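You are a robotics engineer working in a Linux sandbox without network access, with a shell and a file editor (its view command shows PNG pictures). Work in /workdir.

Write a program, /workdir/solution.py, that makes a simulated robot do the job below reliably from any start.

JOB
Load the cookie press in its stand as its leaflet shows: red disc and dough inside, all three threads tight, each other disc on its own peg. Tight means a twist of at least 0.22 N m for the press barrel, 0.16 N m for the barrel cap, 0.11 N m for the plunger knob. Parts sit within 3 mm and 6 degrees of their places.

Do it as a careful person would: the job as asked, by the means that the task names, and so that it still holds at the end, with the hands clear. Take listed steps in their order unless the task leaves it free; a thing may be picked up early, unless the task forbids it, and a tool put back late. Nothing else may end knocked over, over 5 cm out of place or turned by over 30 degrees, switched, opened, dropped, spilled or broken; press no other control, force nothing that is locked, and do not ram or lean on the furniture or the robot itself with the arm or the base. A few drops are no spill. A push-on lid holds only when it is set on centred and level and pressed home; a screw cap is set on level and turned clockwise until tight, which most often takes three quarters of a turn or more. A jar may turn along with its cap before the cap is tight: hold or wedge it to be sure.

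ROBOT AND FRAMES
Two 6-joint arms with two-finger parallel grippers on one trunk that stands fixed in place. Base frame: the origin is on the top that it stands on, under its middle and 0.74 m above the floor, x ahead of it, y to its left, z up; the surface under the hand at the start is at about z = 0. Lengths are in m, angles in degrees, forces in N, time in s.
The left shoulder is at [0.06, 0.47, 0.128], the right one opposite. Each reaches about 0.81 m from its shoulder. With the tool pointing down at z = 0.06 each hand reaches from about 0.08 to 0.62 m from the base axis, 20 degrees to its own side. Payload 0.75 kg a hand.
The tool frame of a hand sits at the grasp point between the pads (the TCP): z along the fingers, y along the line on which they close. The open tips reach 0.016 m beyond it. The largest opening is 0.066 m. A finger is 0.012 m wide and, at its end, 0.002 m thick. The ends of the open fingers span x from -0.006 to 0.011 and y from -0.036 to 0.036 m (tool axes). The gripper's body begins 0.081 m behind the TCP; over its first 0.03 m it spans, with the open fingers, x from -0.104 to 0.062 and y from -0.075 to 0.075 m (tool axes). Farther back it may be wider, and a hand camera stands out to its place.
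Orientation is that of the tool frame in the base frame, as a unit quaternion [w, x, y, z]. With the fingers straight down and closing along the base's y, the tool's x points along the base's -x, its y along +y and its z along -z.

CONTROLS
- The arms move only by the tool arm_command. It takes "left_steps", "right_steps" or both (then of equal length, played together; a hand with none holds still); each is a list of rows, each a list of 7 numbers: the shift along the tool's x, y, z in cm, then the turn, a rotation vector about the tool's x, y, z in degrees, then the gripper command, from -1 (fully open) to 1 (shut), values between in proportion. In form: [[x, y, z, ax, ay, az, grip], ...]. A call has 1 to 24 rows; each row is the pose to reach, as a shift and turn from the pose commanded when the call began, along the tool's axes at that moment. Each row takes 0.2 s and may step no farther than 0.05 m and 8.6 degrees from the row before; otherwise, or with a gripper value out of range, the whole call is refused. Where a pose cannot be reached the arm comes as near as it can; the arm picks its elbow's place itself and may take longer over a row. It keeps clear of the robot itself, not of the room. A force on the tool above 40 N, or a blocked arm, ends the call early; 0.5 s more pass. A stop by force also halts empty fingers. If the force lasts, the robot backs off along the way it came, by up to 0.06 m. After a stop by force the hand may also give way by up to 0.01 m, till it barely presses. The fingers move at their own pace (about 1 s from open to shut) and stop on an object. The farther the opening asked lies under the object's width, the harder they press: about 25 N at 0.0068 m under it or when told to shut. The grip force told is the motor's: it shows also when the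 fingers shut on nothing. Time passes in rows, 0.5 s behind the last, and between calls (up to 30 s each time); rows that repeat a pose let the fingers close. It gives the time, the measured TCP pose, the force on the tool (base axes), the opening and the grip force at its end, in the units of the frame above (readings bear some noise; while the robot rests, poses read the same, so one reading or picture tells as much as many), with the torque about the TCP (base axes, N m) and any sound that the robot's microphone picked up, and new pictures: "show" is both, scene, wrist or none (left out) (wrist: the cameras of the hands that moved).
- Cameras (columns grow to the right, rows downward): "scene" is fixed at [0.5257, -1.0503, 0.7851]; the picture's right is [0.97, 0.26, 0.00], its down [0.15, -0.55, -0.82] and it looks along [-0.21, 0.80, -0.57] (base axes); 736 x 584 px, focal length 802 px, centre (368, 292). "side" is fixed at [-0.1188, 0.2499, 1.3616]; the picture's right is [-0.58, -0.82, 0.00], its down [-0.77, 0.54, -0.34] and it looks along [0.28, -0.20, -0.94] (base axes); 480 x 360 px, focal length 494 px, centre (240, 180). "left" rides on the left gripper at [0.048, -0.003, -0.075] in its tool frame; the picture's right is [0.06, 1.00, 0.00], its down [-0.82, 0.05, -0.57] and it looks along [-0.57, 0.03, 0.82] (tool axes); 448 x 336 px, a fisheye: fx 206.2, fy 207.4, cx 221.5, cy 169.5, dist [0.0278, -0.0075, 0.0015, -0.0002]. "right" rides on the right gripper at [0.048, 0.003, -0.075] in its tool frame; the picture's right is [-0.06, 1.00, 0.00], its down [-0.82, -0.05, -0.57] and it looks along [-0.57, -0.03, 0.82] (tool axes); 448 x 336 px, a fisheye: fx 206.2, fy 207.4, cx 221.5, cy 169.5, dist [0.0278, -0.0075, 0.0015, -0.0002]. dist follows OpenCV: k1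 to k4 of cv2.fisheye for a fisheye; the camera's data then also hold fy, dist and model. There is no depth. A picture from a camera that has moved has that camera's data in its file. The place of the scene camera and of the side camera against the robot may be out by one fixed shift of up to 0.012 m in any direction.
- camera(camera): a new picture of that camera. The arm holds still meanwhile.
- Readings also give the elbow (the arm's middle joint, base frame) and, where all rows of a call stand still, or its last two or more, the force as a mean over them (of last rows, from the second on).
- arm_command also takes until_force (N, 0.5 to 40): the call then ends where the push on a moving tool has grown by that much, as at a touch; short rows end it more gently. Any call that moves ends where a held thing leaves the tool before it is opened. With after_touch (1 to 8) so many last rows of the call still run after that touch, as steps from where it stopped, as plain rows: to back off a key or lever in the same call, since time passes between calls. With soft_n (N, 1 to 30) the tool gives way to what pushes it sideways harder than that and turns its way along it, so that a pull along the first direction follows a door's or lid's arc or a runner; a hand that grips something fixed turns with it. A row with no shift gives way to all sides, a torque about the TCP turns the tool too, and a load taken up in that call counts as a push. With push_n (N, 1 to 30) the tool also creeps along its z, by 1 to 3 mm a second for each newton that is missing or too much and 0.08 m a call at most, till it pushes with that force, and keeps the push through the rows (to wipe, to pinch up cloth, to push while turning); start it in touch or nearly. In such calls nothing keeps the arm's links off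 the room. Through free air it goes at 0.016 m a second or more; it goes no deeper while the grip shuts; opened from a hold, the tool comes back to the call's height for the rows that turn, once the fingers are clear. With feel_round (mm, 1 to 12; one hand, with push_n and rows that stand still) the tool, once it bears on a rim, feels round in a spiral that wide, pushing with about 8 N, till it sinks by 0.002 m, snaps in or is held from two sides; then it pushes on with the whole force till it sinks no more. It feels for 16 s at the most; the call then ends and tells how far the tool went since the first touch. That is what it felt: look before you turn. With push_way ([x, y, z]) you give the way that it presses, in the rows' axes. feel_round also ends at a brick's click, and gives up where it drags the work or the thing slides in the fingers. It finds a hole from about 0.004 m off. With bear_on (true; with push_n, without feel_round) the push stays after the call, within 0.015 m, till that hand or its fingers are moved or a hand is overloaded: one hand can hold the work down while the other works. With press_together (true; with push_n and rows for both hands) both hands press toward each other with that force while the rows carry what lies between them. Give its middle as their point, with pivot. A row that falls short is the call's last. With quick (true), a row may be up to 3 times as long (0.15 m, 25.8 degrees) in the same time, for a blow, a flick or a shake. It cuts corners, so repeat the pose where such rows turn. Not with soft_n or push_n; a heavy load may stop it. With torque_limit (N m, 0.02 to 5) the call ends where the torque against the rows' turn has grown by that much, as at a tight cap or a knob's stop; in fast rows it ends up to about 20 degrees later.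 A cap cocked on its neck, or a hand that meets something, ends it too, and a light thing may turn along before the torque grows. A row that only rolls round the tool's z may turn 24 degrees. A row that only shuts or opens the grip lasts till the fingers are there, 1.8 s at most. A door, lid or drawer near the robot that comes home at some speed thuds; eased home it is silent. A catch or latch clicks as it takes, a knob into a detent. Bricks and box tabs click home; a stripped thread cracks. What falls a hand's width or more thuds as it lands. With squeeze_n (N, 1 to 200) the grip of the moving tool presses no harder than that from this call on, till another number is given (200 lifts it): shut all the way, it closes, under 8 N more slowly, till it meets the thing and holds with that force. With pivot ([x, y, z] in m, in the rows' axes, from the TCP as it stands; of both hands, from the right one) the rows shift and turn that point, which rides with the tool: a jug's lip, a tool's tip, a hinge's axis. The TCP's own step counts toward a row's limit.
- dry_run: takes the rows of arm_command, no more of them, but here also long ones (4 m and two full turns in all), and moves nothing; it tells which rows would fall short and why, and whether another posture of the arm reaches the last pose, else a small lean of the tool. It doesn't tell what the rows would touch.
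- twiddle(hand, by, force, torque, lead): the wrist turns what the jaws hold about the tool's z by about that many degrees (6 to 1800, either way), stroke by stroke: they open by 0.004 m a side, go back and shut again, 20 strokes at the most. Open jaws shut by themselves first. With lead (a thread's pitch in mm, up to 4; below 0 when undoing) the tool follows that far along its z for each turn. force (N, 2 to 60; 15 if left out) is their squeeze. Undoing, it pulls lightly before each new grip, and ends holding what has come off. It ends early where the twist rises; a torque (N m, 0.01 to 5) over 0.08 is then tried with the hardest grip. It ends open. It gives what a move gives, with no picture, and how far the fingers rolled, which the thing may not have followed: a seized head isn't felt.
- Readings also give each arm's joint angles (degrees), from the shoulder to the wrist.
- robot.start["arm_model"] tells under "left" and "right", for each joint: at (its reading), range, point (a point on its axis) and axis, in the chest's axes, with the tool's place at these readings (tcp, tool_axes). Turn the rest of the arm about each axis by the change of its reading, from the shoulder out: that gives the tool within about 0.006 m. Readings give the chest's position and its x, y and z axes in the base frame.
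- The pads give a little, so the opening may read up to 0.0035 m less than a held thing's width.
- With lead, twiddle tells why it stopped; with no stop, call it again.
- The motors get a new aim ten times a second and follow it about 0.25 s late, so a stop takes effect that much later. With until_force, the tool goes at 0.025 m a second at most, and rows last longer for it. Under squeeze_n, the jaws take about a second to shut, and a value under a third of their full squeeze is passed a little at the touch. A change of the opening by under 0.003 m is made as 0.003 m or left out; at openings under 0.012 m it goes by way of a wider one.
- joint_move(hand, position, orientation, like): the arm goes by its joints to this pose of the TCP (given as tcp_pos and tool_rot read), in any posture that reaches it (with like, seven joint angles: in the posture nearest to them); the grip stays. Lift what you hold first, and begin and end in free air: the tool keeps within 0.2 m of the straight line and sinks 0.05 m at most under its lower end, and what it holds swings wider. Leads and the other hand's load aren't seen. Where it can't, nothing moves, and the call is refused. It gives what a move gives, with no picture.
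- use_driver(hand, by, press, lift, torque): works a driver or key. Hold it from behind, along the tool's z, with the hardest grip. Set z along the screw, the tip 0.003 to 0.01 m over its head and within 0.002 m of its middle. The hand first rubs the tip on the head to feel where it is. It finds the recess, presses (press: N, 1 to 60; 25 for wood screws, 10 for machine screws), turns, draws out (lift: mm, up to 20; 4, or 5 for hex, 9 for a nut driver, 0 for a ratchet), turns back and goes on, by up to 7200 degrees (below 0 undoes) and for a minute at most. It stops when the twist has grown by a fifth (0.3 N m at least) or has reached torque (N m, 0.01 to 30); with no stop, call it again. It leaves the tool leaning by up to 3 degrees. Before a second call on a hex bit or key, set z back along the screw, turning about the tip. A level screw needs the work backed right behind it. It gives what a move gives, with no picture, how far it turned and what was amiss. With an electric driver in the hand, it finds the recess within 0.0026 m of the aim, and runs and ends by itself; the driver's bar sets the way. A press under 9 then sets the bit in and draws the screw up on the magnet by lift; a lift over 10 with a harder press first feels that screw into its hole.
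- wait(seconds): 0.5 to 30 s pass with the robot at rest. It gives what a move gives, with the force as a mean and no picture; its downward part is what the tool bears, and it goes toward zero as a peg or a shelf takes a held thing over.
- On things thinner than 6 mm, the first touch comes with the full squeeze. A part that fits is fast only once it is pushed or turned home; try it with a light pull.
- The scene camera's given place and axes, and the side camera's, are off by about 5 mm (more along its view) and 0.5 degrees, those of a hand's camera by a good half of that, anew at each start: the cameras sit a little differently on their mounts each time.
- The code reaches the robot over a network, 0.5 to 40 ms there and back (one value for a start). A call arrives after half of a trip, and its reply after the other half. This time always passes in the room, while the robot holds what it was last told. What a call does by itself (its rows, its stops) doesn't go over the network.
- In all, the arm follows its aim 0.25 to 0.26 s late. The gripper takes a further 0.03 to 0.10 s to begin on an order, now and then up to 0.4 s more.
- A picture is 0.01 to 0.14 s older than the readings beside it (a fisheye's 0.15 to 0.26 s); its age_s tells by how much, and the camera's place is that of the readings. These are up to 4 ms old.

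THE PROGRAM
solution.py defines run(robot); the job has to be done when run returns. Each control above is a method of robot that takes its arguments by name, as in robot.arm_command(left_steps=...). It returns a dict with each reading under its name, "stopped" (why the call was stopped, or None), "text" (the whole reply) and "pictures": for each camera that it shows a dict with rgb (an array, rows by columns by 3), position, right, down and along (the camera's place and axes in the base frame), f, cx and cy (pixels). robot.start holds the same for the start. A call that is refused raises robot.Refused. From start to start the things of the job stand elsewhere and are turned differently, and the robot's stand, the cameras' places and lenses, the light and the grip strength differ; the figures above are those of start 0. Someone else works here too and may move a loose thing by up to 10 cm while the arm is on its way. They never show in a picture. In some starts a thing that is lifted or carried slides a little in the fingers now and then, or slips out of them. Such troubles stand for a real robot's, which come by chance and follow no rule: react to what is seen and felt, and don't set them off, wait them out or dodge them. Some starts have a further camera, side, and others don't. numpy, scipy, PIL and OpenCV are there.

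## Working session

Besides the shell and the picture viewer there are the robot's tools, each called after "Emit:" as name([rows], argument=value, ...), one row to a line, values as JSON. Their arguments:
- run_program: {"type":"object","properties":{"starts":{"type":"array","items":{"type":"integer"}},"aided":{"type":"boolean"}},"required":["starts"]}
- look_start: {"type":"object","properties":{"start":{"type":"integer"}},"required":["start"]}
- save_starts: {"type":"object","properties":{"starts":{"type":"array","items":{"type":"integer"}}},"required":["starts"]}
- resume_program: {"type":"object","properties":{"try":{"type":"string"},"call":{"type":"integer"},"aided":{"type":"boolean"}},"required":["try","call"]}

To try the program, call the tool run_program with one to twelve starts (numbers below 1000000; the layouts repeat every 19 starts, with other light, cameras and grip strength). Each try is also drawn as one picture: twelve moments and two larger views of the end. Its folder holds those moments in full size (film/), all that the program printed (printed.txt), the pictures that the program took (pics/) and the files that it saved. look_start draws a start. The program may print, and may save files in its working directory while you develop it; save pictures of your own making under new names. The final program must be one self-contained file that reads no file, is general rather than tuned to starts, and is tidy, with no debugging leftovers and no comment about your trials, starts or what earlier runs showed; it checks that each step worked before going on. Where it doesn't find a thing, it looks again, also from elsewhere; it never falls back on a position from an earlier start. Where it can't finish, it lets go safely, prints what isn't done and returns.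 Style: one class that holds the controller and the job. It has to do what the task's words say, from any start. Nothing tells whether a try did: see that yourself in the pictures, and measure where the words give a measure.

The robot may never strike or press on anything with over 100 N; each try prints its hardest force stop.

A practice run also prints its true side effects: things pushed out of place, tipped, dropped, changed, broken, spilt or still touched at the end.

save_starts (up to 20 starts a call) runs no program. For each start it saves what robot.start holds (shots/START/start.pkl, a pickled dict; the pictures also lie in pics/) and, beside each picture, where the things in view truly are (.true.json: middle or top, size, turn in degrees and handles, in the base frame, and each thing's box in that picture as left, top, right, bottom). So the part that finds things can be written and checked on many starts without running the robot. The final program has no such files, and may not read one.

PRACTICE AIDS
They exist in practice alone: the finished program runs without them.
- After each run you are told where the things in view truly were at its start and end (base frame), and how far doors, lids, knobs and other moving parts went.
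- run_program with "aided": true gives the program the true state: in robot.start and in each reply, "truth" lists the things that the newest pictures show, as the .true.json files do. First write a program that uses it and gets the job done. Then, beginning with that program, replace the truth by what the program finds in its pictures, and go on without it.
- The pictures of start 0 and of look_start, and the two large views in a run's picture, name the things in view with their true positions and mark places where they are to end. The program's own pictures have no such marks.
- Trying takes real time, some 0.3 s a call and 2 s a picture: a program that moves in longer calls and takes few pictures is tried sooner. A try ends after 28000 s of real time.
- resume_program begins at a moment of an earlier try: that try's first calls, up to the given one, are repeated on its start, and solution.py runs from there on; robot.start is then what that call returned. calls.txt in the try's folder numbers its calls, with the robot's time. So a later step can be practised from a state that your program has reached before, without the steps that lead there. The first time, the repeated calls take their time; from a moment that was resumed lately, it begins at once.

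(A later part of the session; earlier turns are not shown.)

Emit:
run_program(starts=[110,111,112,113,114,115,116,117,118,119,120,121])

```text
start 110: the program ran to its end; ended at 1324 s after 1155 calls; force stops 0; side effects: none; picture: runs/084_start110/film.png
truly, at the start (base frame, m): press stand middle [0.206, -0.07, 0.028], turned -90.0 degrees; nose ring middle [0.335, -0.163, 0.01], turned -145.0 degrees; blue disc middle [0.02, -0.279, 0.016], turned -104.0 degrees; red disc middle [0.091, -0.297, 0.016], turned -104.0 degrees; green disc middle [0.163, -0.314, 0.016], turned -104.0 degrees; yellow disc middle [0.235, -0.332, 0.016], turned -104.0 degrees; chilled dough log middle [0.116, 0.228, 0.034], turned -88.0 degrees; press plunger middle [0.068, 0.101, 0.045], turned -39.0 degrees; press barrel middle [0.251, 0.124, 0.026], turned 123.0 degrees; barrel cap middle [0.388, 0.33, 0.009], turned 131.0 degrees; plunger knob middle [0.096, -0.068, 0.016], turned -101.0 degrees; cake pillar middle [0.257, -0.58, 0.05], turned -90.0 degrees; honeycomb plate middle [0.36, -0.635, 0.037], turned -90.0 degrees; cake pillar middle [0.257, -0.635, 0.05], turned -90.0 degrees; sugar bee middle [0.205, -0.58, 0.038], turned 0.0 degrees; press leaflet middle [0.534, -0.03, 0.133], turned -90.0 degrees
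truly, at the end (base frame, m): press stand middle [0.206, -0.07, 0.028], turned -90.0 degrees; nose ring middle [0.34, -0.164, 0.031], turned -118.0 degrees; blue disc middle [0.02, -0.279, 0.016], turned -104.0 degrees; red disc middle [0.091, -0.297, 0.016], turned -104.0 degrees; green disc middle [0.163, -0.314, 0.016], turned -104.0 degrees; yellow disc middle [0.235, -0.332, 0.016], turned -104.0 degrees; chilled dough log middle [0.116, 0.228, 0.034], turned -88.0 degrees; press plunger middle [0.068, 0.101, 0.045], turned -39.0 degrees; press barrel middle [0.251, 0.124, 0.026], turned 123.0 degrees; barrel cap middle [0.388, 0.33, 0.009], turned 131.0 degrees; plunger knob middle [0.096, -0.068, 0.016], turned -101.0 degrees; cake pillar middle [0.257, -0.58, 0.05], turned -90.0 degrees; sugar bee middle [0.205, -0.58, 0.038], turned 0.0 degrees; sugar bee middle [0.153, -0.58, 0.038], turned 0.0 degrees; cake pillar middle [0.257, -0.635, 0.05], turned -90.0 degrees; ribbed drainer middle [0.127, -0.305, 0.007], turned -104.0 degrees
Trying again: the ring part slipped from the fingers.
Trying again: the ring part is not to be seen.
Trying again: the ring part is not to be seen.
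Trying again: the ring part is not to be seen.
Trying again: the ring part is not to be seen.
Trying again: the ring part is not to be seen.
Trying again: the ring part is not to be seen.
Giving up: the ring part is not to be seen.
Not done: put the ring part, put the red part, put the barrel part, screw the barrel part, put the dough part, put the plunger part, put the cap part, screw the cap part, put the knob part, screw the knob part, put the blue part, put the green part, put the yellow part.

start 111: the program ran to its end; ended at 1565 s after 1190 calls; force stops 0; side effects: none; picture: runs/084_start111/film.png
truly, at the start (base frame, m): press stand middle [0.21, -0.078, 0.028], turned 27.0 degrees; nose ring middle [0.162, 0.102, 0.01], turned 164.0 degrees; blue disc middle [0.124, -0.266, 0.016], turned -94.0 degrees; red disc middle [0.198, -0.271, 0.016], turned -94.0 degrees; green disc middle [0.272, -0.277, 0.016], turned -94.0 degrees; yellow disc middle [0.345, -0.282, 0.016], turned -94.0 degrees; chilled dough log middle [0.243, 0.25, 0.034], turned -110.0 degrees; press plunger middle [0.378, 0.404, 0.045], turned -1.0 degrees; press barrel middle [0.095, 0.29, 0.026], turned -85.0 degrees; barrel cap middle [0.391, 0.117, 0.009], turned 7.0 degrees; plunger knob middle [0.383, -0.092, 0.016], turned 169.0 degrees; white saucer middle [0.243, 0.25, 0.007], turned -110.0 degrees; ribbed drainer middle [0.235, -0.274, 0.007], turned -94.0 degrees; press leaflet middle [0.572, -0.017, 0.133], turned -91.0 degrees; cake pillar middle [0.307, -0.53, 0.05], turned -90.0 degrees; sugar bee middle [0.255, -0.53, 0.038], turned 0.0 degrees
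truly, at the end (base frame, m): press stand middle [0.211, -0.078, 0.028], turned 27.0 degrees; nose ring middle [0.15, -0.111, 0.032], turned 139.0 degrees; blue disc middle [0.208, -0.043, 0.041], turned 8.0 degrees; red disc middle [0.15, -0.111, 0.028], turned -55.0 degrees; green disc middle [0.236, -0.1, 0.041], turned -142.0 degrees; yellow disc middle [0.28, -0.044, 0.041], turned -52.0 degrees; chilled dough log middle [0.149, -0.112, 0.061], turned -129.0 degrees; press plunger middle [0.15, -0.111, 0.136], turned 87.0 degrees; press barrel middle [0.15, -0.111, 0.081], turned -99.0 degrees; barrel cap middle [0.15, -0.111, 0.128], turned -168.0 degrees; plunger knob middle [0.15, -0.111, 0.185], turned -49.0 degrees; cake pillar middle [0.307, -0.53, 0.05], turned -90.0 degrees; sugar bee middle [0.255, -0.53, 0.038], turned 0.0 degrees; sugar bee middle [0.203, -0.53, 0.038], turned 0.0 degrees; cake pillar middle [0.307, -0.585, 0.05], turned -90.0 degrees; sugar bee middle [0.255, -0.585, 0.038], turned 0.0 degrees
Trying again: the blue part does not sit in its place.
The cookie press is loaded.

start 112: the program ran to its end; ended at 1454 s after 1111 calls; force stops 0; side effects: none; picture: runs/084_start112/film.png
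truly, at the start (base frame, m): press stand middle [0.31, -0.02, 0.028], turned -90.0 degrees; nose ring middle [0.454, 0.093, 0.01], turned 52.0 degrees; blue disc middle [0.174, -0.288, 0.016], turned -81.0 degrees; red disc middle [0.247, -0.276, 0.016], turned -81.0 degrees; green disc middle [0.32, -0.265, 0.016], turned -81.0 degrees; yellow disc middle [0.393, -0.253, 0.016], turned -81.0 degrees; chilled dough log middle [0.303, 0.274, 0.034], turned -106.0 degrees; press plunger middle [0.449, -0.115, 0.045], turned 23.0 degrees; press barrel middle [0.171, 0.101, 0.026], turned 41.0 degrees; barrel cap middle [0.495, 0.309, 0.009], turned -143.0 degrees; plunger knob middle [0.133, -0.049, 0.016], turned 169.0 degrees; white saucer middle [0.303, 0.274, 0.007], turned -106.0 degrees; ribbed drainer middle [0.283, -0.271, 0.007], turned -81.0 degrees; press leaflet middle [0.623, -0.035, 0.133], turned -90.0 degrees; sugar bee middle [0.305, -0.53, 0.038], turned 0.0 degrees; cake pillar middle [0.357, -0.53, 0.05], turned -90.0 degrees
truly, at the end (base frame, m): press stand middle [0.308, -0.018, 0.028], turned -89.0 degrees; nose ring middle [0.308, 0.049, 0.032], turned 20.0 degrees; blue disc middle [0.339, -0.029, 0.041], turned -155.0 degrees; red disc middle [0.308, 0.05, 0.028], turned -87.0 degrees; green disc middle [0.278, -0.03, 0.041], turned 100.0 degrees; yellow disc middle [0.309, -0.094, 0.041], turned -50.0 degrees; chilled dough log middle [0.307, 0.047, 0.061], turned -142.0 degrees; press plunger middle [0.308, 0.05, 0.136], turned 134.0 degrees; press barrel middle [0.308, 0.049, 0.081], turned -89.0 degrees; barrel cap middle [0.308, 0.049, 0.128], turned -32.0 degrees; plunger knob middle [0.308, 0.05, 0.185], turned -76.0 degrees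; sugar bee middle [0.305, -0.53, 0.038], turned 0.0 degrees; sugar bee middle [0.253, -0.53, 0.038], turned 0.0 degrees; cake pillar middle [0.357, -0.53, 0.05], turned -90.0 degrees; sugar bee middle [0.305, -0.585, 0.038], turned 0.0 degrees; sugar bee middle [0.253, -0.585, 0.038], turned 0.0 degrees
Trying again: the ring part slipped from the fingers.
The cookie press is loaded.

start 113: the program ran to its end; ended at 1885 s after 1440 calls; force stops 0; side effects: none; picture: runs/084_start113/film.png
truly, at the start (base frame, m): press stand middle [0.259, 0.034, 0.028], turned -93.0 degrees; nose ring middle [0.12, 0.03, 0.01], turned 37.0 degrees; blue disc middle [0.153, -0.216, 0.016], turned -87.0 degrees; red disc middle [0.226, -0.212, 0.016], turned -87.0 degrees; green disc middle [0.3, -0.209, 0.016], turned -87.0 degrees; yellow disc middle [0.374, -0.205, 0.016], turned -87.0 degrees; chilled dough log middle [0.207, 0.379, 0.034], turned -84.0 degrees; press plunger middle [0.373, 0.065, 0.045], turned 7.0 degrees; press barrel middle [0.045, 0.183, 0.026], turned 121.0 degrees; barrel cap middle [0.397, -0.047, 0.009], turned -37.0 degrees; plunger knob middle [0.083, -0.057, 0.016], turned 102.0 degrees; ribbed drainer middle [0.263, -0.21, 0.007], turned -87.0 degrees; white saucer middle [0.207, 0.379, 0.007], turned -84.0 degrees; press leaflet middle [0.584, 0.07, 0.133], turned -90.0 degrees; cake pillar middle [0.307, -0.48, 0.05], turned -90.0 degrees; sugar bee middle [0.255, -0.48, 0.038], turned 0.0 degrees
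truly, at the end (base frame, m): press stand middle [0.265, 0.027, 0.028], turned -94.0 degrees; nose ring middle [0.27, 0.094, 0.032], turned 4.0 degrees; blue disc middle [0.296, 0.013, 0.041], turned -152.0 degrees; red disc middle [0.271, 0.095, 0.028], turned -65.0 degrees; green disc middle [0.233, 0.017, 0.041], turned 89.0 degrees; yellow disc middle [0.26, -0.05, 0.041], turned -61.0 degrees; chilled dough log middle [0.269, 0.092, 0.061], turned -137.0 degrees; press plunger middle [0.269, 0.094, 0.136], turned 146.0 degrees; press barrel middle [0.27, 0.094, 0.081], turned -68.0 degrees; barrel cap middle [0.27, 0.094, 0.128], turned 137.0 degrees; plunger knob middle [0.269, 0.094, 0.185], turned 5.0 degrees; cake pillar middle [0.307, -0.48, 0.05], turned -90.0 degrees; sugar bee middle [0.255, -0.48, 0.038], turned 0.0 degrees; sugar bee middle [0.203, -0.48, 0.038], turned 0.0 degrees; cake pillar middle [0.307, -0.535, 0.05], turned -90.0 degrees; sugar bee middle [0.255, -0.535, 0.038], turned 0.0 degrees
Trying again: the barrel part slipped from the fingers.
Trying again: the barrel part could not be picked up.
Trying again: the barrel part could not be picked up.
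Trying again: the barrel's thread did not catch, so its other end goes down.
The cookie press is loaded.

start 114: the program ran to its end; ended at 1637 s after 1225 calls; force stops 0; side effects: none; picture: runs/084_start114/film.png
truly, at the start (base frame, m): press stand middle [0.207, -0.053, 0.028], turned 155.0 degrees; nose ring middle [0.43, 0.34, 0.01], turned -38.0 degrees; blue disc middle [0.233, -0.242, 0.016], turned -112.0 degrees; red disc middle [0.302, -0.269, 0.016], turned -112.0 degrees; green disc middle [0.371, -0.297, 0.016], turned -112.0 degrees; yellow disc middle [0.44, -0.324, 0.016], turned -112.0 degrees; chilled dough log middle [0.257, 0.248, 0.034], turned -75.0 degrees; press plunger middle [0.138, 0.115, 0.045], turned 68.0 degrees; press barrel middle [0.482, 0.205, 0.026], turned -3.0 degrees; barrel cap middle [0.26, 0.122, 0.009], turned 175.0 degrees; plunger knob middle [0.39, 0.127, 0.016], turned -73.0 degrees; ribbed drainer middle [0.337, -0.283, 0.007], turned -112.0 degrees; white saucer middle [0.257, 0.248, 0.007], turned -75.0 degrees; press leaflet middle [0.634, -0.03, 0.133], turned -90.0 degrees
truly, at the end (base frame, m): press stand middle [0.211, -0.06, 0.028], turned 154.0 degrees; nose ring middle [0.271, -0.09, 0.032], turned -118.0 degrees; blue disc middle [0.186, -0.083, 0.041], turned 102.0 degrees; red disc middle [0.272, -0.089, 0.028], turned -51.0 degrees; green disc middle [0.213, -0.027, 0.041], turned -18.0 degrees; yellow disc middle [0.142, -0.026, 0.041], turned 12.0 degrees; chilled dough log middle [0.271, -0.092, 0.061], turned 72.0 degrees; press plunger middle [0.27, -0.09, 0.136], turned -177.0 degrees; press barrel middle [0.271, -0.09, 0.081], turned -82.0 degrees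; barrel cap middle [0.271, -0.09, 0.128], turned -31.0 degrees; plunger knob middle [0.27, -0.09, 0.185], turned 49.0 degrees; sugar bee middle [0.305, -0.58, 0.038], turned 0.0 degrees; sugar bee middle [0.253, -0.58, 0.038], turned 0.0 degrees; cake pillar middle [0.357, -0.58, 0.05], turned -90.0 degrees; ribbed drainer middle [0.337, -0.283, 0.007], turned -112.0 degrees; sugar bee middle [0.305, -0.635, 0.038], turned 0.0 degrees
Trying again: the barrel's thread did not catch, so its other end goes down.
Trying again: the barrel part does not sit in its place.
The cookie press is loaded.

start 115: the program ran to its end; ended at 1726 s after 1283 calls; force stops 0; side effects: none; picture: runs/084_start115/film.png
truly, at the start (base frame, m): press stand middle [0.296, -0.085, 0.028], turned -144.0 degrees; nose ring middle [0.125, 0.127, 0.01], turned -96.0 degrees; blue disc middle [0.233, -0.29, 0.016], turned -97.0 degrees; red disc middle [0.306, -0.299, 0.016], turned -97.0 degrees; green disc middle [0.38, -0.308, 0.016], turned -97.0 degrees; yellow disc middle [0.453, -0.318, 0.016], turned -97.0 degrees; chilled dough log middle [0.228, 0.275, 0.034], turned -99.0 degrees; press plunger middle [0.484, -0.033, 0.045], turned 63.0 degrees; press barrel middle [0.449, 0.155, 0.026], turned 11.0 degrees; barrel cap middle [0.248, 0.104, 0.009], turned -51.0 degrees; plunger knob middle [0.489, -0.16, 0.016], turned -69.0 degrees; ribbed drainer middle [0.343, -0.304, 0.007], turned -97.0 degrees; white saucer middle [0.228, 0.275, 0.007], turned -99.0 degrees; press leaflet middle [0.634, -0.03, 0.133], turned -90.0 degrees
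truly, at the end (base frame, m): press stand middle [0.302, -0.086, 0.028], turned -145.0 degrees; nose ring middle [0.357, -0.046, 0.032], turned -93.0 degrees; blue disc middle [0.311, -0.118, 0.041], turned 162.0 degrees; red disc middle [0.358, -0.047, 0.028], turned -68.0 degrees; green disc middle [0.273, -0.068, 0.041], turned 35.0 degrees; yellow disc middle [0.241, -0.129, 0.041], turned -53.0 degrees; chilled dough log middle [0.359, -0.046, 0.061], turned 68.0 degrees; press plunger middle [0.357, -0.047, 0.136], turned -152.0 degrees; press barrel middle [0.357, -0.046, 0.081], turned -139.0 degrees; barrel cap middle [0.357, -0.046, 0.128], turned 105.0 degrees; plunger knob middle [0.357, -0.047, 0.185], turned 95.0 degrees; sugar bee middle [0.305, -0.58, 0.038], turned 0.0 degrees; sugar bee middle [0.253, -0.58, 0.038], turned 0.0 degrees; cake pillar middle [0.357, -0.58, 0.05], turned -90.0 degrees; ribbed drainer middle [0.343, -0.304, 0.007], turned -97.0 degrees; white saucer middle [0.228, 0.275, 0.007], turned -99.0 degrees
Trying again: the barrel's thread did not catch, so its other end goes down.
Trying again: the left hand does not hold the plunger part.
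Trying again: the left hand does not hold the plunger part.
Trying again: the left hand does not hold the plunger part.
Trying again: the green part slipped from the fingers.
The cookie press is loaded.

start 116: the program ran to its end; ended at 1507 s after 1139 calls; force stops 0; side effects: none; picture: runs/084_start116/film.png
truly, at the start (base frame, m): press stand middle [0.312, 0.003, 0.028], turned -91.0 degrees; nose ring middle [0.168, -0.015, 0.01], turned -60.0 degrees; blue disc middle [0.245, -0.319, 0.016], turned -77.0 degrees; red disc middle [0.317, -0.303, 0.016], turned -77.0 degrees; green disc middle [0.389, -0.286, 0.016], turned -77.0 degrees; yellow disc middle [0.462, -0.269, 0.016], turned -77.0 degrees; chilled dough log middle [0.275, 0.29, 0.034], turned -90.0 degrees; press plunger middle [0.22, 0.41, 0.045], turned 17.0 degrees; press barrel middle [0.283, 0.188, 0.026], turned 44.0 degrees; barrel cap middle [0.168, 0.119, 0.009], turned 169.0 degrees; plunger knob middle [0.391, 0.309, 0.016], turned 86.0 degrees; white saucer middle [0.275, 0.29, 0.007], turned -90.0 degrees; ribbed drainer middle [0.353, -0.294, 0.007], turned -77.0 degrees; press leaflet middle [0.634, 0.02, 0.133], turned -90.0 degrees
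truly, at the end (base frame, m): press stand middle [0.315, -0.001, 0.028], turned -92.0 degrees; nose ring middle [0.317, 0.067, 0.032], turned -56.0 degrees; blue disc middle [0.346, -0.013, 0.041], turned -154.0 degrees; red disc middle [0.317, 0.068, 0.028], turned -59.0 degrees; green disc middle [0.283, -0.012, 0.041], turned 102.0 degrees; yellow disc middle [0.312, -0.077, 0.041], turned -48.0 degrees; chilled dough log middle [0.318, 0.066, 0.061], turned -122.0 degrees; press plunger middle [0.316, 0.068, 0.136], turned 109.0 degrees; press barrel middle [0.317, 0.067, 0.081], turned -81.0 degrees; barrel cap middle [0.317, 0.067, 0.128], turned -1.0 degrees; plunger knob middle [0.316, 0.068, 0.185], turned -164.0 degrees; sugar bee middle [0.253, -0.53, 0.038], turned 0.0 degrees; sugar bee middle [0.305, -0.53, 0.038], turned 0.0 degrees; cake pillar middle [0.357, -0.53, 0.05], turned -90.0 degrees; sugar bee middle [0.253, -0.585, 0.038], turned 0.0 degrees; sugar bee middle [0.305, -0.585, 0.038], turned 0.0 degrees
Trying again: the barrel's thread did not catch, so its other end goes down.
The cookie press is loaded.

start 117: the program ran to its end; ended at 1534 s after 1148 calls; force stops 0; side effects: none; picture: runs/084_start117/film.png
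truly, at the start (base frame, m): press stand middle [0.303, -0.02, 0.028], turned -92.0 degrees; nose ring middle [0.159, 0.016, 0.01], turned 44.0 degrees; blue disc middle [0.202, -0.26, 0.016], turned -97.0 degrees; red disc middle [0.276, -0.269, 0.016], turned -97.0 degrees; green disc middle [0.349, -0.278, 0.016], turned -97.0 degrees; yellow disc middle [0.423, -0.287, 0.016], turned -97.0 degrees; chilled dough log middle [0.212, 0.29, 0.034], turned -88.0 degrees; press plunger middle [0.37, 0.175, 0.045], turned 158.0 degrees; press barrel middle [0.479, 0.101, 0.026], turned -125.0 degrees; barrel cap middle [0.339, 0.345, 0.009], turned 74.0 degrees; plunger knob middle [0.43, -0.022, 0.016], turned 68.0 degrees; ribbed drainer middle [0.313, -0.274, 0.007], turned -97.0 degrees; white saucer middle [0.212, 0.29, 0.007], turned -88.0 degrees; press leaflet middle [0.634, 0.02, 0.133], turned -90.0 degrees; sugar bee middle [0.305, -0.53, 0.038], turned 0.0 degrees; cake pillar middle [0.357, -0.53, 0.05], turned -90.0 degrees
truly, at the end (base frame, m): press stand middle [0.303, -0.025, 0.028], turned -92.0 degrees; nose ring middle [0.306, 0.044, 0.032], turned 60.0 degrees; blue disc middle [0.335, -0.037, 0.041], turned -144.0 degrees; red disc middle [0.306, 0.044, 0.028], turned -45.0 degrees; green disc middle [0.272, -0.035, 0.041], turned 95.0 degrees; yellow disc middle [0.301, -0.101, 0.041], turned -55.0 degrees; chilled dough log middle [0.308, 0.044, 0.061], turned -113.0 degrees; press plunger middle [0.306, 0.043, 0.136], turned -59.0 degrees; press barrel middle [0.306, 0.044, 0.081], turned -78.0 degrees; barrel cap middle [0.306, 0.044, 0.128], turned -139.0 degrees; plunger knob middle [0.306, 0.043, 0.185], turned -118.0 degrees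; sugar bee middle [0.305, -0.53, 0.038], turned 0.0 degrees; sugar bee middle [0.253, -0.53, 0.038], turned 0.0 degrees; cake pillar middle [0.357, -0.53, 0.05], turned -90.0 degrees; sugar bee middle [0.305, -0.585, 0.038], turned 0.0 degrees; sugar bee middle [0.253, -0.585, 0.038], turned 0.0 degrees
Trying again: the barrel's thread did not catch, so its other end goes down.
The cookie press is loaded.

start 118: the program ran to its end; ended at 1349 s after 984 calls; force stops 0; side effects: none; picture: runs/084_start118/film.png
truly, at the start (base frame, m): press stand middle [0.31, 0.03, 0.028], turned -90.0 degrees; nose ring middle [0.139, 0.027, 0.01], turned -38.0 degrees; blue disc middle [0.225, -0.264, 0.016], turned -82.0 degrees; red disc middle [0.299, -0.254, 0.016], turned -82.0 degrees; green disc middle [0.372, -0.244, 0.016], turned -82.0 degrees; yellow disc middle [0.445, -0.235, 0.016], turned -82.0 degrees; chilled dough log middle [0.298, 0.379, 0.034], turned -55.0 degrees; press plunger middle [0.428, -0.031, 0.045], turned 177.0 degrees; press barrel middle [0.465, 0.359, 0.026], turned 113.0 degrees; barrel cap middle [0.292, 0.252, 0.009], turned 76.0 degrees; plunger knob middle [0.108, 0.221, 0.016], turned -19.0 degrees; white saucer middle [0.298, 0.379, 0.007], turned -55.0 degrees; press leaflet middle [0.604, 0.065, 0.133], turned -87.0 degrees; ribbed drainer middle [0.335, -0.249, 0.007], turned -82.0 degrees
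truly, at the end (base frame, m): press stand middle [0.312, 0.025, 0.028], turned -90.0 degrees; nose ring middle [0.312, 0.093, 0.032], turned -30.0 degrees; blue disc middle [0.344, 0.013, 0.041], turned -134.0 degrees; red disc middle [0.313, 0.092, 0.028], turned -62.0 degrees; green disc middle [0.281, 0.013, 0.041], turned 98.0 degrees; yellow disc middle [0.311, -0.051, 0.041], turned -53.0 degrees; chilled dough log middle [0.31, 0.092, 0.061], turned -113.0 degrees; press plunger middle [0.311, 0.093, 0.136], turned -22.0 degrees; press barrel middle [0.312, 0.093, 0.081], turned 128.0 degrees; barrel cap middle [0.312, 0.093, 0.128], turned -116.0 degrees; plunger knob middle [0.311, 0.093, 0.185], turned -51.0 degrees; sugar bee middle [0.253, -0.48, 0.038], turned 0.0 degrees; sugar bee middle [0.305, -0.48, 0.038], turned 0.0 degrees; cake pillar middle [0.357, -0.48, 0.05], turned -90.0 degrees; sugar bee middle [0.253, -0.535, 0.038], turned 0.0 degrees; sugar bee middle [0.305, -0.535, 0.038], turned 0.0 degrees
The cookie press is loaded.

start 119: the program ran to its end; ended at 1546 s after 1152 calls; force stops 0; side effects: none; picture: runs/084_start119/film.png
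truly, at the start (base frame, m): press stand middle [0.297, -0.053, 0.028], turned -95.0 degrees; nose ring middle [0.449, 0.263, 0.01], turned -160.0 degrees; blue disc middle [0.212, -0.289, 0.016], turned -89.0 degrees; red disc middle [0.286, -0.287, 0.016], turned -89.0 degrees; green disc middle [0.36, -0.286, 0.016], turned -89.0 degrees; yellow disc middle [0.434, -0.284, 0.016], turned -89.0 degrees; chilled dough log middle [0.232, 0.307, 0.034], turned -70.0 degrees; press plunger middle [0.367, 0.381, 0.045], turned -3.0 degrees; press barrel middle [0.127, 0.042, 0.026], turned -98.0 degrees; barrel cap middle [0.438, -0.09, 0.009], turned -146.0 degrees; plunger knob middle [0.428, 0.092, 0.016], turned 14.0 degrees; ribbed drainer middle [0.323, -0.287, 0.007], turned -89.0 degrees; white saucer middle [0.232, 0.307, 0.007], turned -70.0 degrees; press leaflet middle [0.612, 0.063, 0.133], turned -89.0 degrees; cake pillar middle [0.357, -0.53, 0.05], turned -90.0 degrees; sugar bee middle [0.305, -0.53, 0.038], turned 0.0 degrees
truly, at the end (base frame, m): press stand middle [0.294, -0.056, 0.028], turned -94.0 degrees; nose ring middle [0.298, 0.011, 0.032], turned 167.0 degrees; blue disc middle [0.325, -0.069, 0.041], turned -153.0 degrees; red disc middle [0.297, 0.012, 0.028], turned -68.0 degrees; green disc middle [0.262, -0.066, 0.041], turned 79.0 degrees; yellow disc middle [0.29, -0.132, 0.041], turned -62.0 degrees; chilled dough log middle [0.299, 0.013, 0.061], turned 170.0 degrees; press plunger middle [0.297, 0.012, 0.136], turned 51.0 degrees; press barrel middle [0.298, 0.011, 0.081], turned -66.0 degrees; barrel cap middle [0.298, 0.011, 0.128], turned 42.0 degrees; plunger knob middle [0.297, 0.012, 0.185], turned 101.0 degrees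; sugar bee middle [0.305, -0.53, 0.038], turned 0.0 degrees; sugar bee middle [0.253, -0.53, 0.038], turned 0.0 degrees; cake pillar middle [0.357, -0.53, 0.05], turned -90.0 degrees; sugar bee middle [0.305, -0.585, 0.038], turned 0.0 degrees; sugar bee middle [0.253, -0.585, 0.038], turned 0.0 degrees
Trying again: the green part slipped from the fingers.
The cookie press is loaded.

start 120: the program ran to its end; ended at 1591 s after 1148 calls; force stops 0; side effects: none; picture: runs/084_start120/film.png
truly, at the start (base frame, m): press stand middle [0.321, -0.058, 0.028], turned 16.0 degrees; nose ring middle [0.04, 0.137, 0.01], turned 18.0 degrees; blue disc middle [0.088, -0.23, 0.016], turned -97.0 degrees; red disc middle [0.161, -0.239, 0.016], turned -97.0 degrees; green disc middle [0.235, -0.248, 0.016], turned -97.0 degrees; yellow disc middle [0.308, -0.256, 0.016], turned -97.0 degrees; chilled dough log middle [0.241, 0.235, 0.034], turned -85.0 degrees; press plunger middle [0.418, 0.242, 0.045], turned -28.0 degrees; press barrel middle [0.222, 0.378, 0.026], turned -125.0 degrees; barrel cap middle [0.381, 0.114, 0.009], turned -34.0 degrees; plunger knob middle [0.113, -0.035, 0.016], turned -75.0 degrees; white saucer middle [0.241, 0.235, 0.007], turned -85.0 degrees; ribbed drainer middle [0.198, -0.243, 0.007], turned -97.0 degrees; press leaflet middle [0.576, -0.017, 0.133], turned -90.0 degrees
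truly, at the end (base frame, m): press stand middle [0.322, -0.056, 0.028], turned 15.0 degrees; nose ring middle [0.255, -0.073, 0.032], turned -21.0 degrees; blue disc middle [0.326, -0.02, 0.041], turned -36.0 degrees; red disc middle [0.255, -0.074, 0.028], turned -62.0 degrees; green disc middle [0.342, -0.085, 0.041], turned -155.0 degrees; yellow disc middle [0.396, -0.036, 0.041], turned -66.0 degrees; chilled dough log middle [0.253, -0.074, 0.061], turned -136.0 degrees; press plunger middle [0.255, -0.073, 0.136], turned 92.0 degrees; press barrel middle [0.255, -0.073, 0.081], turned -85.0 degrees; barrel cap middle [0.255, -0.073, 0.128], turned 95.0 degrees; plunger knob middle [0.255, -0.073, 0.185], turned 63.0 degrees; cake pillar middle [0.307, -0.58, 0.05], turned -90.0 degrees; sugar bee middle [0.255, -0.58, 0.038], turned 0.0 degrees; sugar bee middle [0.203, -0.58, 0.038], turned 0.0 degrees; cake pillar middle [0.307, -0.635, 0.05], turned -90.0 degrees; sugar bee middle [0.255, -0.635, 0.038], turned 0.0 degrees
Trying again: the barrel's thread did not catch, so its other end goes down.
The cookie press is loaded.

start 121: the program ran to its end; ended at 1826 s after 1354 calls; force stops 0; side effects: none; picture: runs/084_start121/film.png
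truly, at the start (base frame, m): press stand middle [0.373, 0.019, 0.028], turned -170.0 degrees; nose ring middle [0.271, 0.182, 0.01], turned -169.0 degrees; blue disc middle [0.236, -0.232, 0.016], turned -84.0 degrees; red disc middle [0.31, -0.224, 0.016], turned -84.0 degrees; green disc middle [0.384, -0.216, 0.016], turned -84.0 degrees; yellow disc middle [0.457, -0.207, 0.016], turned -84.0 degrees; chilled dough log middle [0.249, 0.329, 0.034], turned -88.0 degrees; press plunger middle [0.485, 0.273, 0.045], turned -108.0 degrees; press barrel middle [0.137, -0.009, 0.026], turned -109.0 degrees; barrel cap middle [0.457, 0.16, 0.009], turned 68.0 degrees; plunger knob middle [0.4, -0.107, 0.016], turned -96.0 degrees; ribbed drainer middle [0.347, -0.22, 0.007], turned -84.0 degrees; white saucer middle [0.249, 0.329, 0.007], turned -88.0 degrees; press leaflet middle [0.618, 0.013, 0.133], turned -89.0 degrees; cake pillar middle [0.357, -0.53, 0.05], turned -90.0 degrees; sugar bee middle [0.305, -0.53, 0.038], turned 0.0 degrees
truly, at the end (base frame, m): press stand middle [0.378, 0.016, 0.028], turned -171.0 degrees; nose ring middle [0.445, 0.026, 0.032], turned -162.0 degrees; blue disc middle [0.372, -0.017, 0.041], turned 126.0 degrees; red disc middle [0.446, 0.026, 0.028], turned 5.0 degrees; green disc middle [0.36, 0.045, 0.041], turned -74.0 degrees; yellow disc middle [0.302, 0.004, 0.041], turned -74.0 degrees; chilled dough log middle [0.445, 0.024, 0.061], turned -85.0 degrees; press plunger middle [0.444, 0.026, 0.136], turned 13.0 degrees; press barrel middle [0.445, 0.026, 0.081], turned -46.0 degrees; barrel cap middle [0.445, 0.026, 0.128], turned -155.0 degrees; plunger knob middle [0.444, 0.026, 0.185], turned 39.0 degrees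; sugar bee middle [0.253, -0.53, 0.038], turned 0.0 degrees; sugar bee middle [0.305, -0.53, 0.038], turned 0.0 degrees; cake pillar middle [0.357, -0.53, 0.05], turned -90.0 degrees; sugar bee middle [0.253, -0.585, 0.038], turned 0.0 degrees; sugar bee middle [0.305, -0.585, 0.038], turned 0.0 degrees
Trying again: the right hand cannot bring the red part to its place.
The cookie press is loaded.
```

```bash
cd /workdir && cp -r src src_bak_084 && cp solution.py solution_084.py && ls runs/084_start110 runs/084_start110/film && ls runs/084_start110/pics | wc -l && sed -n 95,150p runs/084_start110/calls.txt | cut -c1-200
```

```text
runs/084_start110:
calls.txt
film
film.png
pics
printed.txt
solution.py

runs/084_start110/film:
00_0s.png
01_35s.png
02_81s.png
03_137s.png
04_191s.png
05_285s.png
06_462s.png
07_656s.png
08_824s.png
09_964s.png
10_1185s.png
11_1324s.png
704
95 91.6 s joint_move
96 92.9 s joint_move
97 94.7 s joint_move
98 95.7 s wait
99 95.8 s camera
100 96.7 s joint_move
101 97.8 s wait
102 97.8 s camera
103 98.9 s joint_move
104 99.9 s wait
105 100.0 s camera
106 101.5 s joint_move
107 102.5 s wait
108 102.5 s camera
109 103.9 s joint_move
110 104.9 s wait
111 104.9 s camera
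112 106.2 s joint_move
113 107.2 s wait
114 107.2 s camera
115 108.6 s joint_move
116 109.7 s wait
117 109.7 s camera
118 129.5 s arm_command
119 131.3 s joint_move
120 132.6 s arm_command
121 134.4 s arm_command
122 136.1 s arm_command
123 137.1 s wait
124 137.1 s camera
125 139.3 s arm_command
126 141.1 s arm_command
127 142.1 s wait
128 142.1 s camera
129 143.9 s arm_command
130 145.6 s arm_command
131 147.4 s arm_command
132 148.9 s arm_command
133 150.4 s arm_command
134 152.4 s arm_command
135 153.4 s wait
136 153.4 s camera
137 155.4 s arm_command
138 156.8 s arm_command
139 158.9 s arm_command
140 160.3 s joint_move
141 161.4 s wait
142 161.4 s camera
143 162.8 s joint_move
144 163.8 s wait
145 163.8 s camera
146 165.4 s joint_move
147 167.2 s joint_move
148 168.2 s wait
149 168.2 s camera
150 169.2 s joint_move
```

View /workdir/runs/084_start110/film.png

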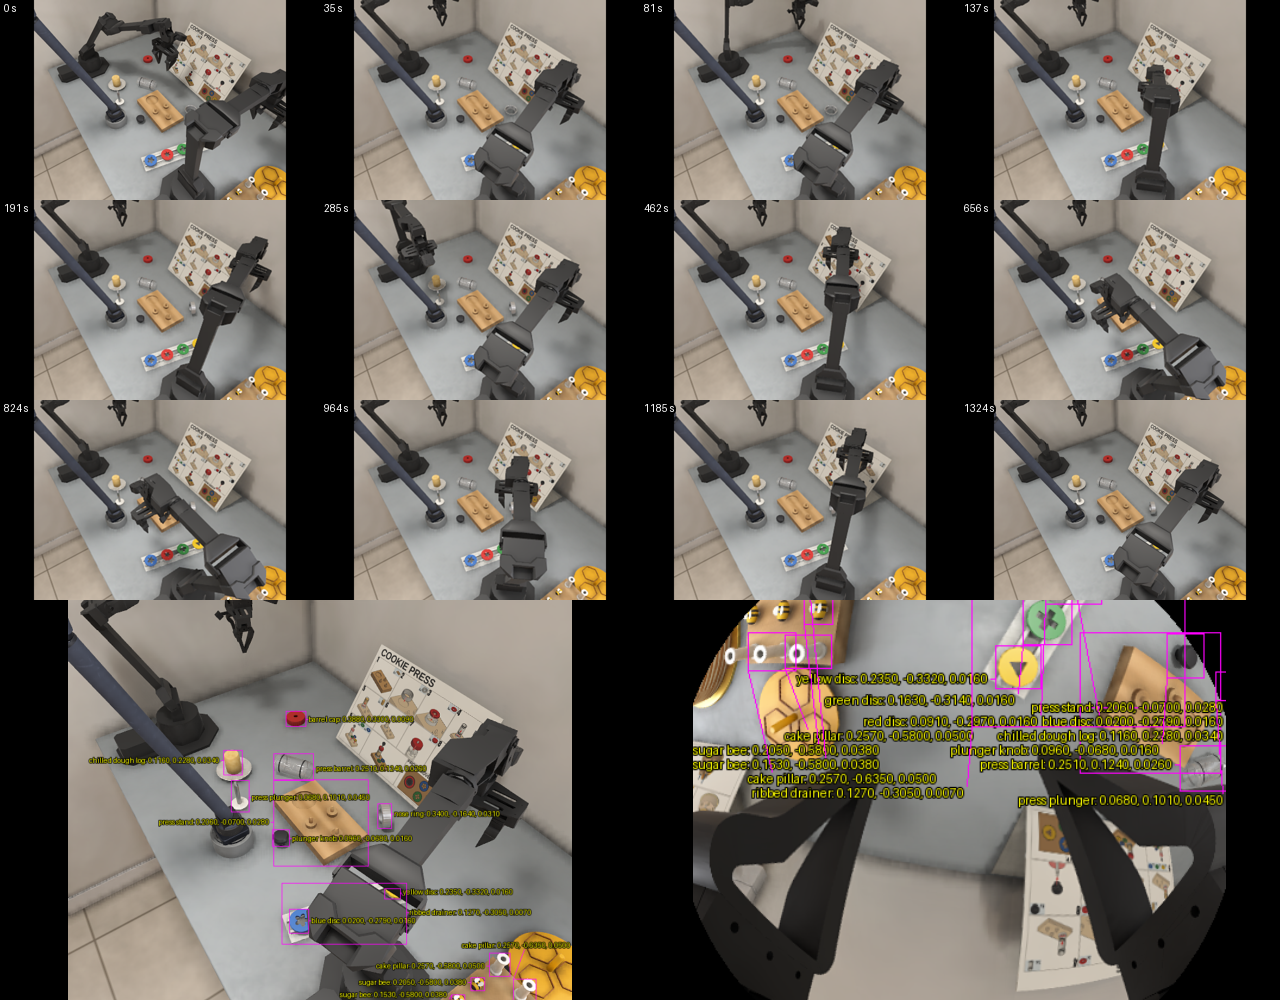

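```bash
cd /workdir && cat src/b_vision.py src/b_vision2.py
```

```text
# ---------------------------------------------------------------- cameras

def project(view, points):
    """Pixels of points in a fisheye picture."""
    local = (points - view.pose[:3, 3]) @ view.pose[:3, :3]
    radius = np.hypot(local[..., 0], local[..., 1]) + 1e-12
    angle = np.arctan2(radius, local[..., 2])
    bent = angle * np.polyval(view.lens, np.minimum(angle, 1.6) ** 2)
    return view.centre + view.focal * local[..., :2] * (bent / radius)[..., None]


def sample(image, pixels):
    """Bilinear samples of an image at a two-dimensional array of pixels; zero outside it."""
    pixels = pixels.astype(np.float32)
    return cv2.remap(image, pixels[..., 0], pixels[..., 1], cv2.INTER_LINEAR)


def blurred(image, sigma):
    return cv2.GaussianBlur(image, (0, 0), sigma)


def open_pixels(view, tool, gap):
    """One where the picture shows the room, zero on the fingers and outside the lens's circle."""
    rows, columns = view.rgb.shape[:2]
    mask = np.zeros((rows, columns), np.uint8)
    cv2.circle(mask, tuple(int(c) for c in view.centre), int(1.1 * view.focal[0]), 1, -1)
    corners = FINGER_OUTLINE + (0, gap / 2, 0)
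    outline = np.linspace(corners, np.roll(corners, -1, 0), 8, axis=1).reshape(-1, 3)
    for side in (-1, 1):
        cv2.fillPoly(mask, [project(view, apply(tool, outline * (1, side, 1))).round().astype(np.int32)], 0)
    return cv2.erode(mask, np.ones((2 * view.margin + 1,) * 2, np.uint8)).astype(np.float32)


def balanced(rgb, free):
    """The picture with its greys made neutral."""
    rgb = rgb.astype(np.float32)
    pixels = rgb[::3, ::3][free[::3, ::3] > 0]
    greys = pixels[(np.ptp(pixels, axis=1) < 0.2 * pixels.max(1)) & (pixels.max(1) < 245) & (pixels.min(1) > 50)]
    if len(greys) < 200:
        return rgb
    tint = np.median(greys / greys.mean(1, keepdims=True), axis=0)
    return (rgb / tint).astype(np.float32)


def channel(view, name):
    """An image that is bright where the picture has the named colour; for "any", the picture itself."""
    r, g, b = view.rgb[..., 0], view.rgb[..., 1], view.rgb[..., 2]
    return {"light": lambda: (r + g + b) / 3, "dark": lambda: -(r + g + b) / 3, "wood": lambda: r - b,
            "red": lambda: r - 1.5 * g + 0.5 * b, "green": lambda: g - np.maximum(r, b), "blue": lambda: b - g,
            "yellow": lambda: np.minimum(r, g) - b, "steel": lambda: b, "any": lambda: view.rgb}[name]()


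def hide(view, points):
    """The same view with the outline of some points masked."""
    hull = cv2.convexHull(project(view, points).round().astype(np.int32))
    cover = cv2.dilate(cv2.fillConvexPoly(np.zeros_like(view.free), hull, 1), np.ones((5, 5)))
    return SimpleNamespace(**{**vars(view), "free": view.free * (1 - cover)})


def hull_points(name):
    """Points that enclose a part."""
    part = PARTS[name]
    profile = np.array(PROFILES[name]) / 1e3 if name in PROFILES else [(part.radius, 0), (part.radius, part.height)]
    return np.vstack([circle(radius, z, None, count=16).points for radius, z in profile])


def tint(view, colour, frame, radius):
    """How strongly a level circle has a colour, in the median."""
    pixels = project(view, apply(frame, circle(radius, 0, None, count=24).points))[None]
    return np.median(sample(channel(view, colour), pixels) / (sample(channel(view, "light"), pixels) + 10))


# ---------------------------------------------------------------- fitting shapes to edges
# A shape is a function from the eye's place in its own frame to the curves that show from
# there. A curve runs so that its colour lies on the left, seen from the eye.

def curve(points, tangents, colour, weight=1.0):
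    return SimpleNamespace(points=points, tangents=tangents, colour=colour, weight=weight)


def line(start, end, colour, weight=1.0, spacing=0.005):
    start, end = np.array(start, float), np.array(end, float)
    count = max(2, int(length(end - start) / spacing))
    points = start + (np.arange(count)[:, None] + 0.5) / count * (end - start)
    return curve(points, np.tile(end - start, (count, 1)), colour, weight)


def circle(radius, z, colour, inside=True, weight=1.0, centre=(0, 0), shown=None, count=60):
    """A circle seen from above, with its colour inside or outside; `shown` picks points by place and outward way."""
    angles = np.arange(count) * 2 * np.pi / count
    outward = np.c_[np.cos(angles), np.sin(angles), np.zeros(count)]
    points = radius * outward + (*centre, z)
    keep = shown(points, outward) if shown else slice(None)
    return curve(points[keep], np.cross(UP, outward)[keep] * (1 if inside else -1), colour, weight)


def outline(eye, profile, colour, weight=1.0):
    """The outline of a solid turned about z; its profile (radius, z in mm) runs from foot to top."""
    profile = np.array([(0, profile[0][1]), *profile, (0, profile[-1][1])]) / 1e3
    normals = np.diff(profile, axis=0)[:, ::-1] * (1, -1)

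    def facing(points, outward, k):
        return ((eye - points) * (normals[k, 0] * outward + normals[k, 1] * UP)).sum(1) > 0

    curves = [circle(*profile[k], colour, upper, weight, count=int(16 + 1600 * profile[k, 0]),
                     shown=lambda p, o: (facing(p, o, k) == upper) & (facing(p, o, k - 1) != upper))
              for k in range(1, len(profile) - 1) for upper in (True, False)]
    for low, high, normal in zip(profile[1:-2], profile[2:-1], normals[1:-1]):
        cosine = (low[0] - normal[1] / normal[0] * (eye[2] - low[1])) / (length(eye[:2]) + 1e-9)
        for side in (1, -1) if abs(cosine) < 1 else ():
            outward = turn_z(heading(eye) + side * np.arccos(cosine))[:, 0]
            ends = [radius * outward + z * UP for radius, z in (low, high)]
            curves.append(line(*ends[::side], colour, weight, 0.004))
    heights = np.linspace(0, profile[-1, 1], 30)
    radii = np.interp(heights, *profile[1:-1, ::-1].T, left=0)
    for each in curves:
        rays = (eye - each.points)[:, None]
        crossings = each.points[:, None] + rays * ((heights - each.points[:, 2:]) / (rays[..., 2] + 1e-9))[..., None]
        bare = (length(crossings[..., :2]) > radii - 1e-4).all(1)
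        each.points, each.tangents = each.points[bare], each.tangents[bare]
    return curves


def stand_shape(eye):
    corners = np.c_[STAND_HALF * [(-1, -1), (1, -1), (1, 1), (-1, 1)], np.full(4, STAND_TOP)]
    curves = []
    for start, end in zip(corners, np.roll(corners, -1, 0)):
        facing = (eye - start) @ np.cross(end - start, UP) / length(end - start) / length(eye)
        if not 0 < facing < 0.15:
            curves.append(line(start, end, "wood"))
        if facing > 0.15:
            curves.append(line(start * (1, 1, 0), end * (1, 1, 0), "wood", 0.2))
    curves.append(circle(WELL_RADIUS, STAND_TOP, "light", inside=False, centre=(WELL_X, 0), count=48))
    return curves + [circle(BOSS_RADIUS, BOSS_TOP, "light", weight=0.5, centre=peg, count=20) for peg in PEGS.values()]


def part_shape(name):
    """The edges by which a part is known."""
    def near(points, outward, eye):
        return ((eye - points) * outward).sum(1) > 0.3 * length(eye - points)

    def ring(eye):
        def past_rim(points, _):
            return length((points + (eye - points) * 0.0175 / (eye[2] - 0.0025))[:, :2]) < 0.026

        return [circle(0.0305, 0.019, "steel"), circle(0.0275, 0.019, "steel", inside=False),
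                circle(0.0207, 0.0025, "any", inside=False, shown=past_rim)]

    def barrel(eye):
        return [circle(0.0265, z + 0.0017 * way, "dark", way < 0, shown=lambda p, o: near(p, o, eye))
                for z in (0.018, 0.082) for way in (-1, 1)]

    def plunger(eye):
        return outline(eye, PROFILES["plunger"], "any") + [circle(0.0036, 0.0775, "any", shown=lambda p, o: near(p, o, eye), count=24)]

    def cap(eye):
        return outline(eye, PROFILES["cap"], "red") + [circle(0.0065, 0.017, "red", inside=False, count=16)]

    colour = {"dough": "wood", "knob": "dark"}.get(name, name)
    return {"ring": ring, "barrel": barrel, "plunger": plunger, "cap": cap}.get(name, lambda eye: outline(eye, PROFILES[name], colour))


def rod_shape(eye):
    """The sides of the plunger's rod, where they show against the cap."""
    return [curve(each.points, -each.tangents, "red") for each in outline(eye, [(5.8, 51), (5.8, 75.5)], "red")[-2:]]


def held_dough_shape(way, gap):
    """The dough between the pads: flattened to `gap` along a unit vector, and shaded by the hand."""
    share = max(0.99 - gap / (2 * PARTS["dough"].radius), 0)
    return lambda eye: [curve(each.points - share * np.outer(each.points @ way, way), each.tangents, each.colour)
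                        for each in outline(eye, PROFILES["dough"], "any")]


def find_edges(view, shape, frame, reach):
    """For each point of a shape: the strongest edge within `reach` pixels across its curve."""
    steps = np.arange(-reach - 1, reach + 1.01, 0.5)
    images, found = {}, [(np.zeros((0, 3)), np.zeros((0, 2)), np.zeros((0, 2)), np.zeros(0), np.zeros(0))]
    for each in shape(apply(inverse(frame), view.pose[:3, 3])):
        if not len(each.points):
            continue
        if each.colour not in images:
            images[each.colour] = blurred(channel(view, each.colour), max(0.5, reach / 10))
        pixels = project(view, apply(frame, each.points))
        along = project(view, apply(frame, each.points + 1e-4 * each.tangents)) - pixels
        along /= length(along)[:, None] + 1e-15
        across = along[:, ::-1] * (-1, 1)
        probes = pixels[:, None] + steps[:, None] * across[:, None]
        profile = sum(sample(images[each.colour], probes + k * along[:, None]) for k in (-1, 0, 1)) / 3
        slope = (profile[:, :-4] - profile[:, 4:]) / 2
        free = sample(view.free, probes)[:, 2:-2] > 0.99
        slope = (length(slope) / 2 if each.colour == "any" else slope) * free
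        peak = np.argmax(slope * np.exp(-0.5 * (steps[2:-2] / reach) ** 2), axis=1)
        inner = np.clip(peak, 1, slope.shape[1] - 2)
        before, top, after = (slope[np.arange(len(peak)), inner + k] for k in (-1, 0, 1))
        offset = steps[inner + 2] + np.clip(0.25 * (before - after) / np.minimum(before - 2 * top + after, -1e-6), -0.4, 0.4)
        visible = free[:, slope.shape[1] // 2] * each.weight
        strength = np.clip((top - 1.2) / 5, 0, 1) * (peak == inner) * (before > 0) * (after > 0)
        found.append((each.points, pixels + offset[:, None] * across, across, visible, strength))
    return [np.concatenate(column) for column in zip(*found)]


def fit(views, shape, frame, doubt, reaches=(8, 4, 2.5, 2.5), pivot=None):
    """Move a shape's pose till its curves lie on the pictures' edges.

    `doubt` is the spread of the first guess: three shifts and three turns in the frame `pivot`.
    `share` in the result is the part of the visible outline that fits.
    """
    pivot = pose(frame[:3, 3]) if pivot is None else pivot
    local = inverse(pivot) @ frame
    prior = 1 / np.asarray(doubt, float) ** 2
    x = np.zeros(6)
    for reach in reaches:
        edges = [(view, *find_edges(view, shape, pivot @ nudge(x) @ local, reach)) for view in views]
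        visible, strength = (np.concatenate([each[k] for each in edges]) for k in (4, 5))

        def misses(x):
            moved = pivot @ nudge(x) @ local
            return np.concatenate([((project(view, apply(moved, points)) - pixels) * across).sum(1)
                                   for view, points, pixels, across, _, _ in edges])

        miss = misses(x)
        slopes = np.stack([(misses(x + 1e-5 * e) - miss) / 1e-5 for e in np.eye(6)], axis=1)
        step = np.zeros(6)
        for scale in reach * np.array([0.8, 0.5, 0.3, 0.2, 0.2]):
            weights = visible * strength / (1 + ((miss + slopes @ step) / scale) ** 2) / (0.25 * reach) ** 2
            information = slopes.T @ (slopes * weights[:, None])
            step = -np.linalg.solve(information + np.diag(prior), slopes.T @ (weights * miss) + prior * x)
        x = x + step
    tolerance = 0.7 + 0.06 / min(length((view.pose - frame)[:3, 3]) for view in views)
    support = (visible * np.minimum(2 * strength, 1) * (np.abs(misses(x)) < tolerance)).sum()
    return SimpleNamespace(pose=pivot @ nudge(x) @ local, information=information, support=support,
                           share=support / max(visible.sum(), 1), visible=visible.sum())


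def leaning_barrels(view, frame):
    """Fits of a barrel that leans from `frame` to one side or another, with its ring on the well's edge."""
    centre = middle("barrel", frame)
    guesses = [about(centre, 10 * DEG * turn_z(yaw)[:, 0]) @ shifted(frame, 0.004 * UP) for yaw in np.arange(0, 360, 60) * DEG]
    return [fit([view], part_shape("barrel"), guess, LEANING, (10, 5, 2.5, 2.5), pose(centre)) for guess in guesses]


def best_supported(fits):
    return max(fits, key=lambda each: each.support)


def shows(name, seen):
    """Whether a fit is good enough to be the part; one of the barrel's two bands alone is not."""
    return seen.visible > 8 and seen.share > (0.65 if name == "barrel" else 0.45)


# ---------------------------------------------------------------- searching the table

def table_grid(cell, z, bounds=TABLE):
    x, y = np.meshgrid(*(np.arange(bounds[0][k], bounds[1][k], cell) for k in (0, 1)))
    return np.stack([x, y, np.full(x.shape, z)], axis=-1)


def kernel_grid(cell, radius):
    steps = np.arange(-int(radius / cell), int(radius / cell) + 1) * cell
    return np.meshgrid(steps, steps)


def matched(image, kernel):
    return cv2.filter2D(image.astype(np.float32), -1, kernel.astype(np.float32), borderType=cv2.BORDER_CONSTANT)


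def is_wood(rgb):
    r, g, b = rgb[..., 0], rgb[..., 1], rgb[..., 2]
    return (r - b > 0.3 * r + 4) & (g - b > 0.3 * (r - b)) & (g - b < 0.72 * (r - b))


def stand_guess(view):
    """The pose at which the stand's top covers the most wood in one picture, up to a half turn."""
    cell = 0.005
    grid = table_grid(cell, STAND_TOP)
    pixels = project(view, grid)
    wood = np.where(is_wood(sample(view.rgb, pixels)), 1.0, -1.0) * (sample(view.free, pixels) > 0.99)
    x, y = kernel_grid(cell, 0.16)
    best, guess = -np.inf, None
    for yaw in np.arange(0, 180, 4) * DEG:
        beyond = np.maximum(np.abs(x * np.cos(yaw) + y * np.sin(yaw)) - STAND_HALF[0],
                            np.abs(y * np.cos(yaw) - x * np.sin(yaw)) - STAND_HALF[1])
        score = matched(wood, (beyond < 0) - 0.7 * ((beyond > 0) & (beyond < 0.02)))
        if score.max() > best:
            best, guess = score.max(), on_table(*grid.reshape(-1, 3)[score.argmax(), :2], yaw)
    return guess


def leaflet_shape(eye):
    foot = np.array([[0, LEAFLET_HALF_WIDTH, 0], [0, -LEAFLET_HALF_WIDTH, 0]])
    rise = 0.2 * np.array([LEAFLET_DEPTH, 0, LEAFLET_HEIGHT])
    return [line(foot[0], foot[1], "light", spacing=0.02), line(foot[0] + rise, foot[0], "light", spacing=0.012),
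            line(foot[1], foot[1] + rise, "light", spacing=0.012)]


def likely_poses(views, shape, rest, yaws=(0,), bounds=TABLE, cell=0.002, count=4):
    """Where on the table the pictures agree best with a shape that rests in the pose `rest`, best first."""
    curves = shape(apply(inverse(rest), UP))
    marks = [(each.colour.replace("any", "light"), point, np.cross(UP, rest[:3, :3] @ tangent)) for each in curves
             for point, tangent in zip(apply(rest, each.points), each.tangents)]
    marks = [mark for mark in marks if length(mark[2]) > 1e-6]
    marks = marks[::1 + len(marks) // 36]
    border = int(max(length(point[:2]) for _, point, _ in marks) / cell) + 3
    padded = bounds + border * cell * np.array([[-1], [1]])
    grid = table_grid(cell, 0, padded)[border:-border, border:-border]
    rows, columns = grid.shape[:2]
    scores, weights = np.zeros((len(yaws), rows, columns), np.float32), np.full((rows, columns), 0.05, np.float32)

    def window(image, shift):
        column, row = np.round(shift[:2] / cell).astype(int) + border
        return image[row:row + rows, column:column + columns]

    for view in views:
        planes = {}
        for colour, z in {(colour, round(point[2], 3)) for colour, point, _ in marks}:
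            pixels = project(view, table_grid(cell, z, padded))
            image = sample(blurred(channel(view, colour), 0.6), pixels)
            planes[colour, z] = [cv2.Sobel(image, -1, *order, scale=1 / 8) * (sample(view.free, pixels) > 0.99)
                                 for order in ((1, 0), (0, 1))]
        weight = sample(view.free, project(view, grid + rest[2, 3] * UP)) * (0.3 / length(grid - view.pose[:3, 3])) ** 4
        weights += weight
        for score, yaw in zip(scores, yaws):
            total = np.zeros((rows, columns), np.float32)
            for colour, point, inward in marks:
                way = turn_z(yaw) @ inward / length(inward)
                along_x, along_y = (window(image, turn_z(yaw) @ point) for image in planes[colour, round(point[2], 3)])
                across = cv2.addWeighted(along_x, way[0], along_y, way[1], 0)
                along = cv2.addWeighted(along_x, way[1], along_y, -way[0], 0)
                total += np.clip((across - np.abs(along)) / 4, 0, 1)
            score += weight * cv2.dilate(total, np.ones((3, 3))) / len(marks)
    scores /= weights
    poses = []
    for _ in range(count):
        turned, row, column = np.unravel_index(scores.argmax(), scores.shape)
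        poses.append((scores.max(), on_table(*grid[row, column, :2], yaws[turned]) @ rest))
        scores[:, length(grid - grid[row, column]) < 0.02] = 0
    return poses
```

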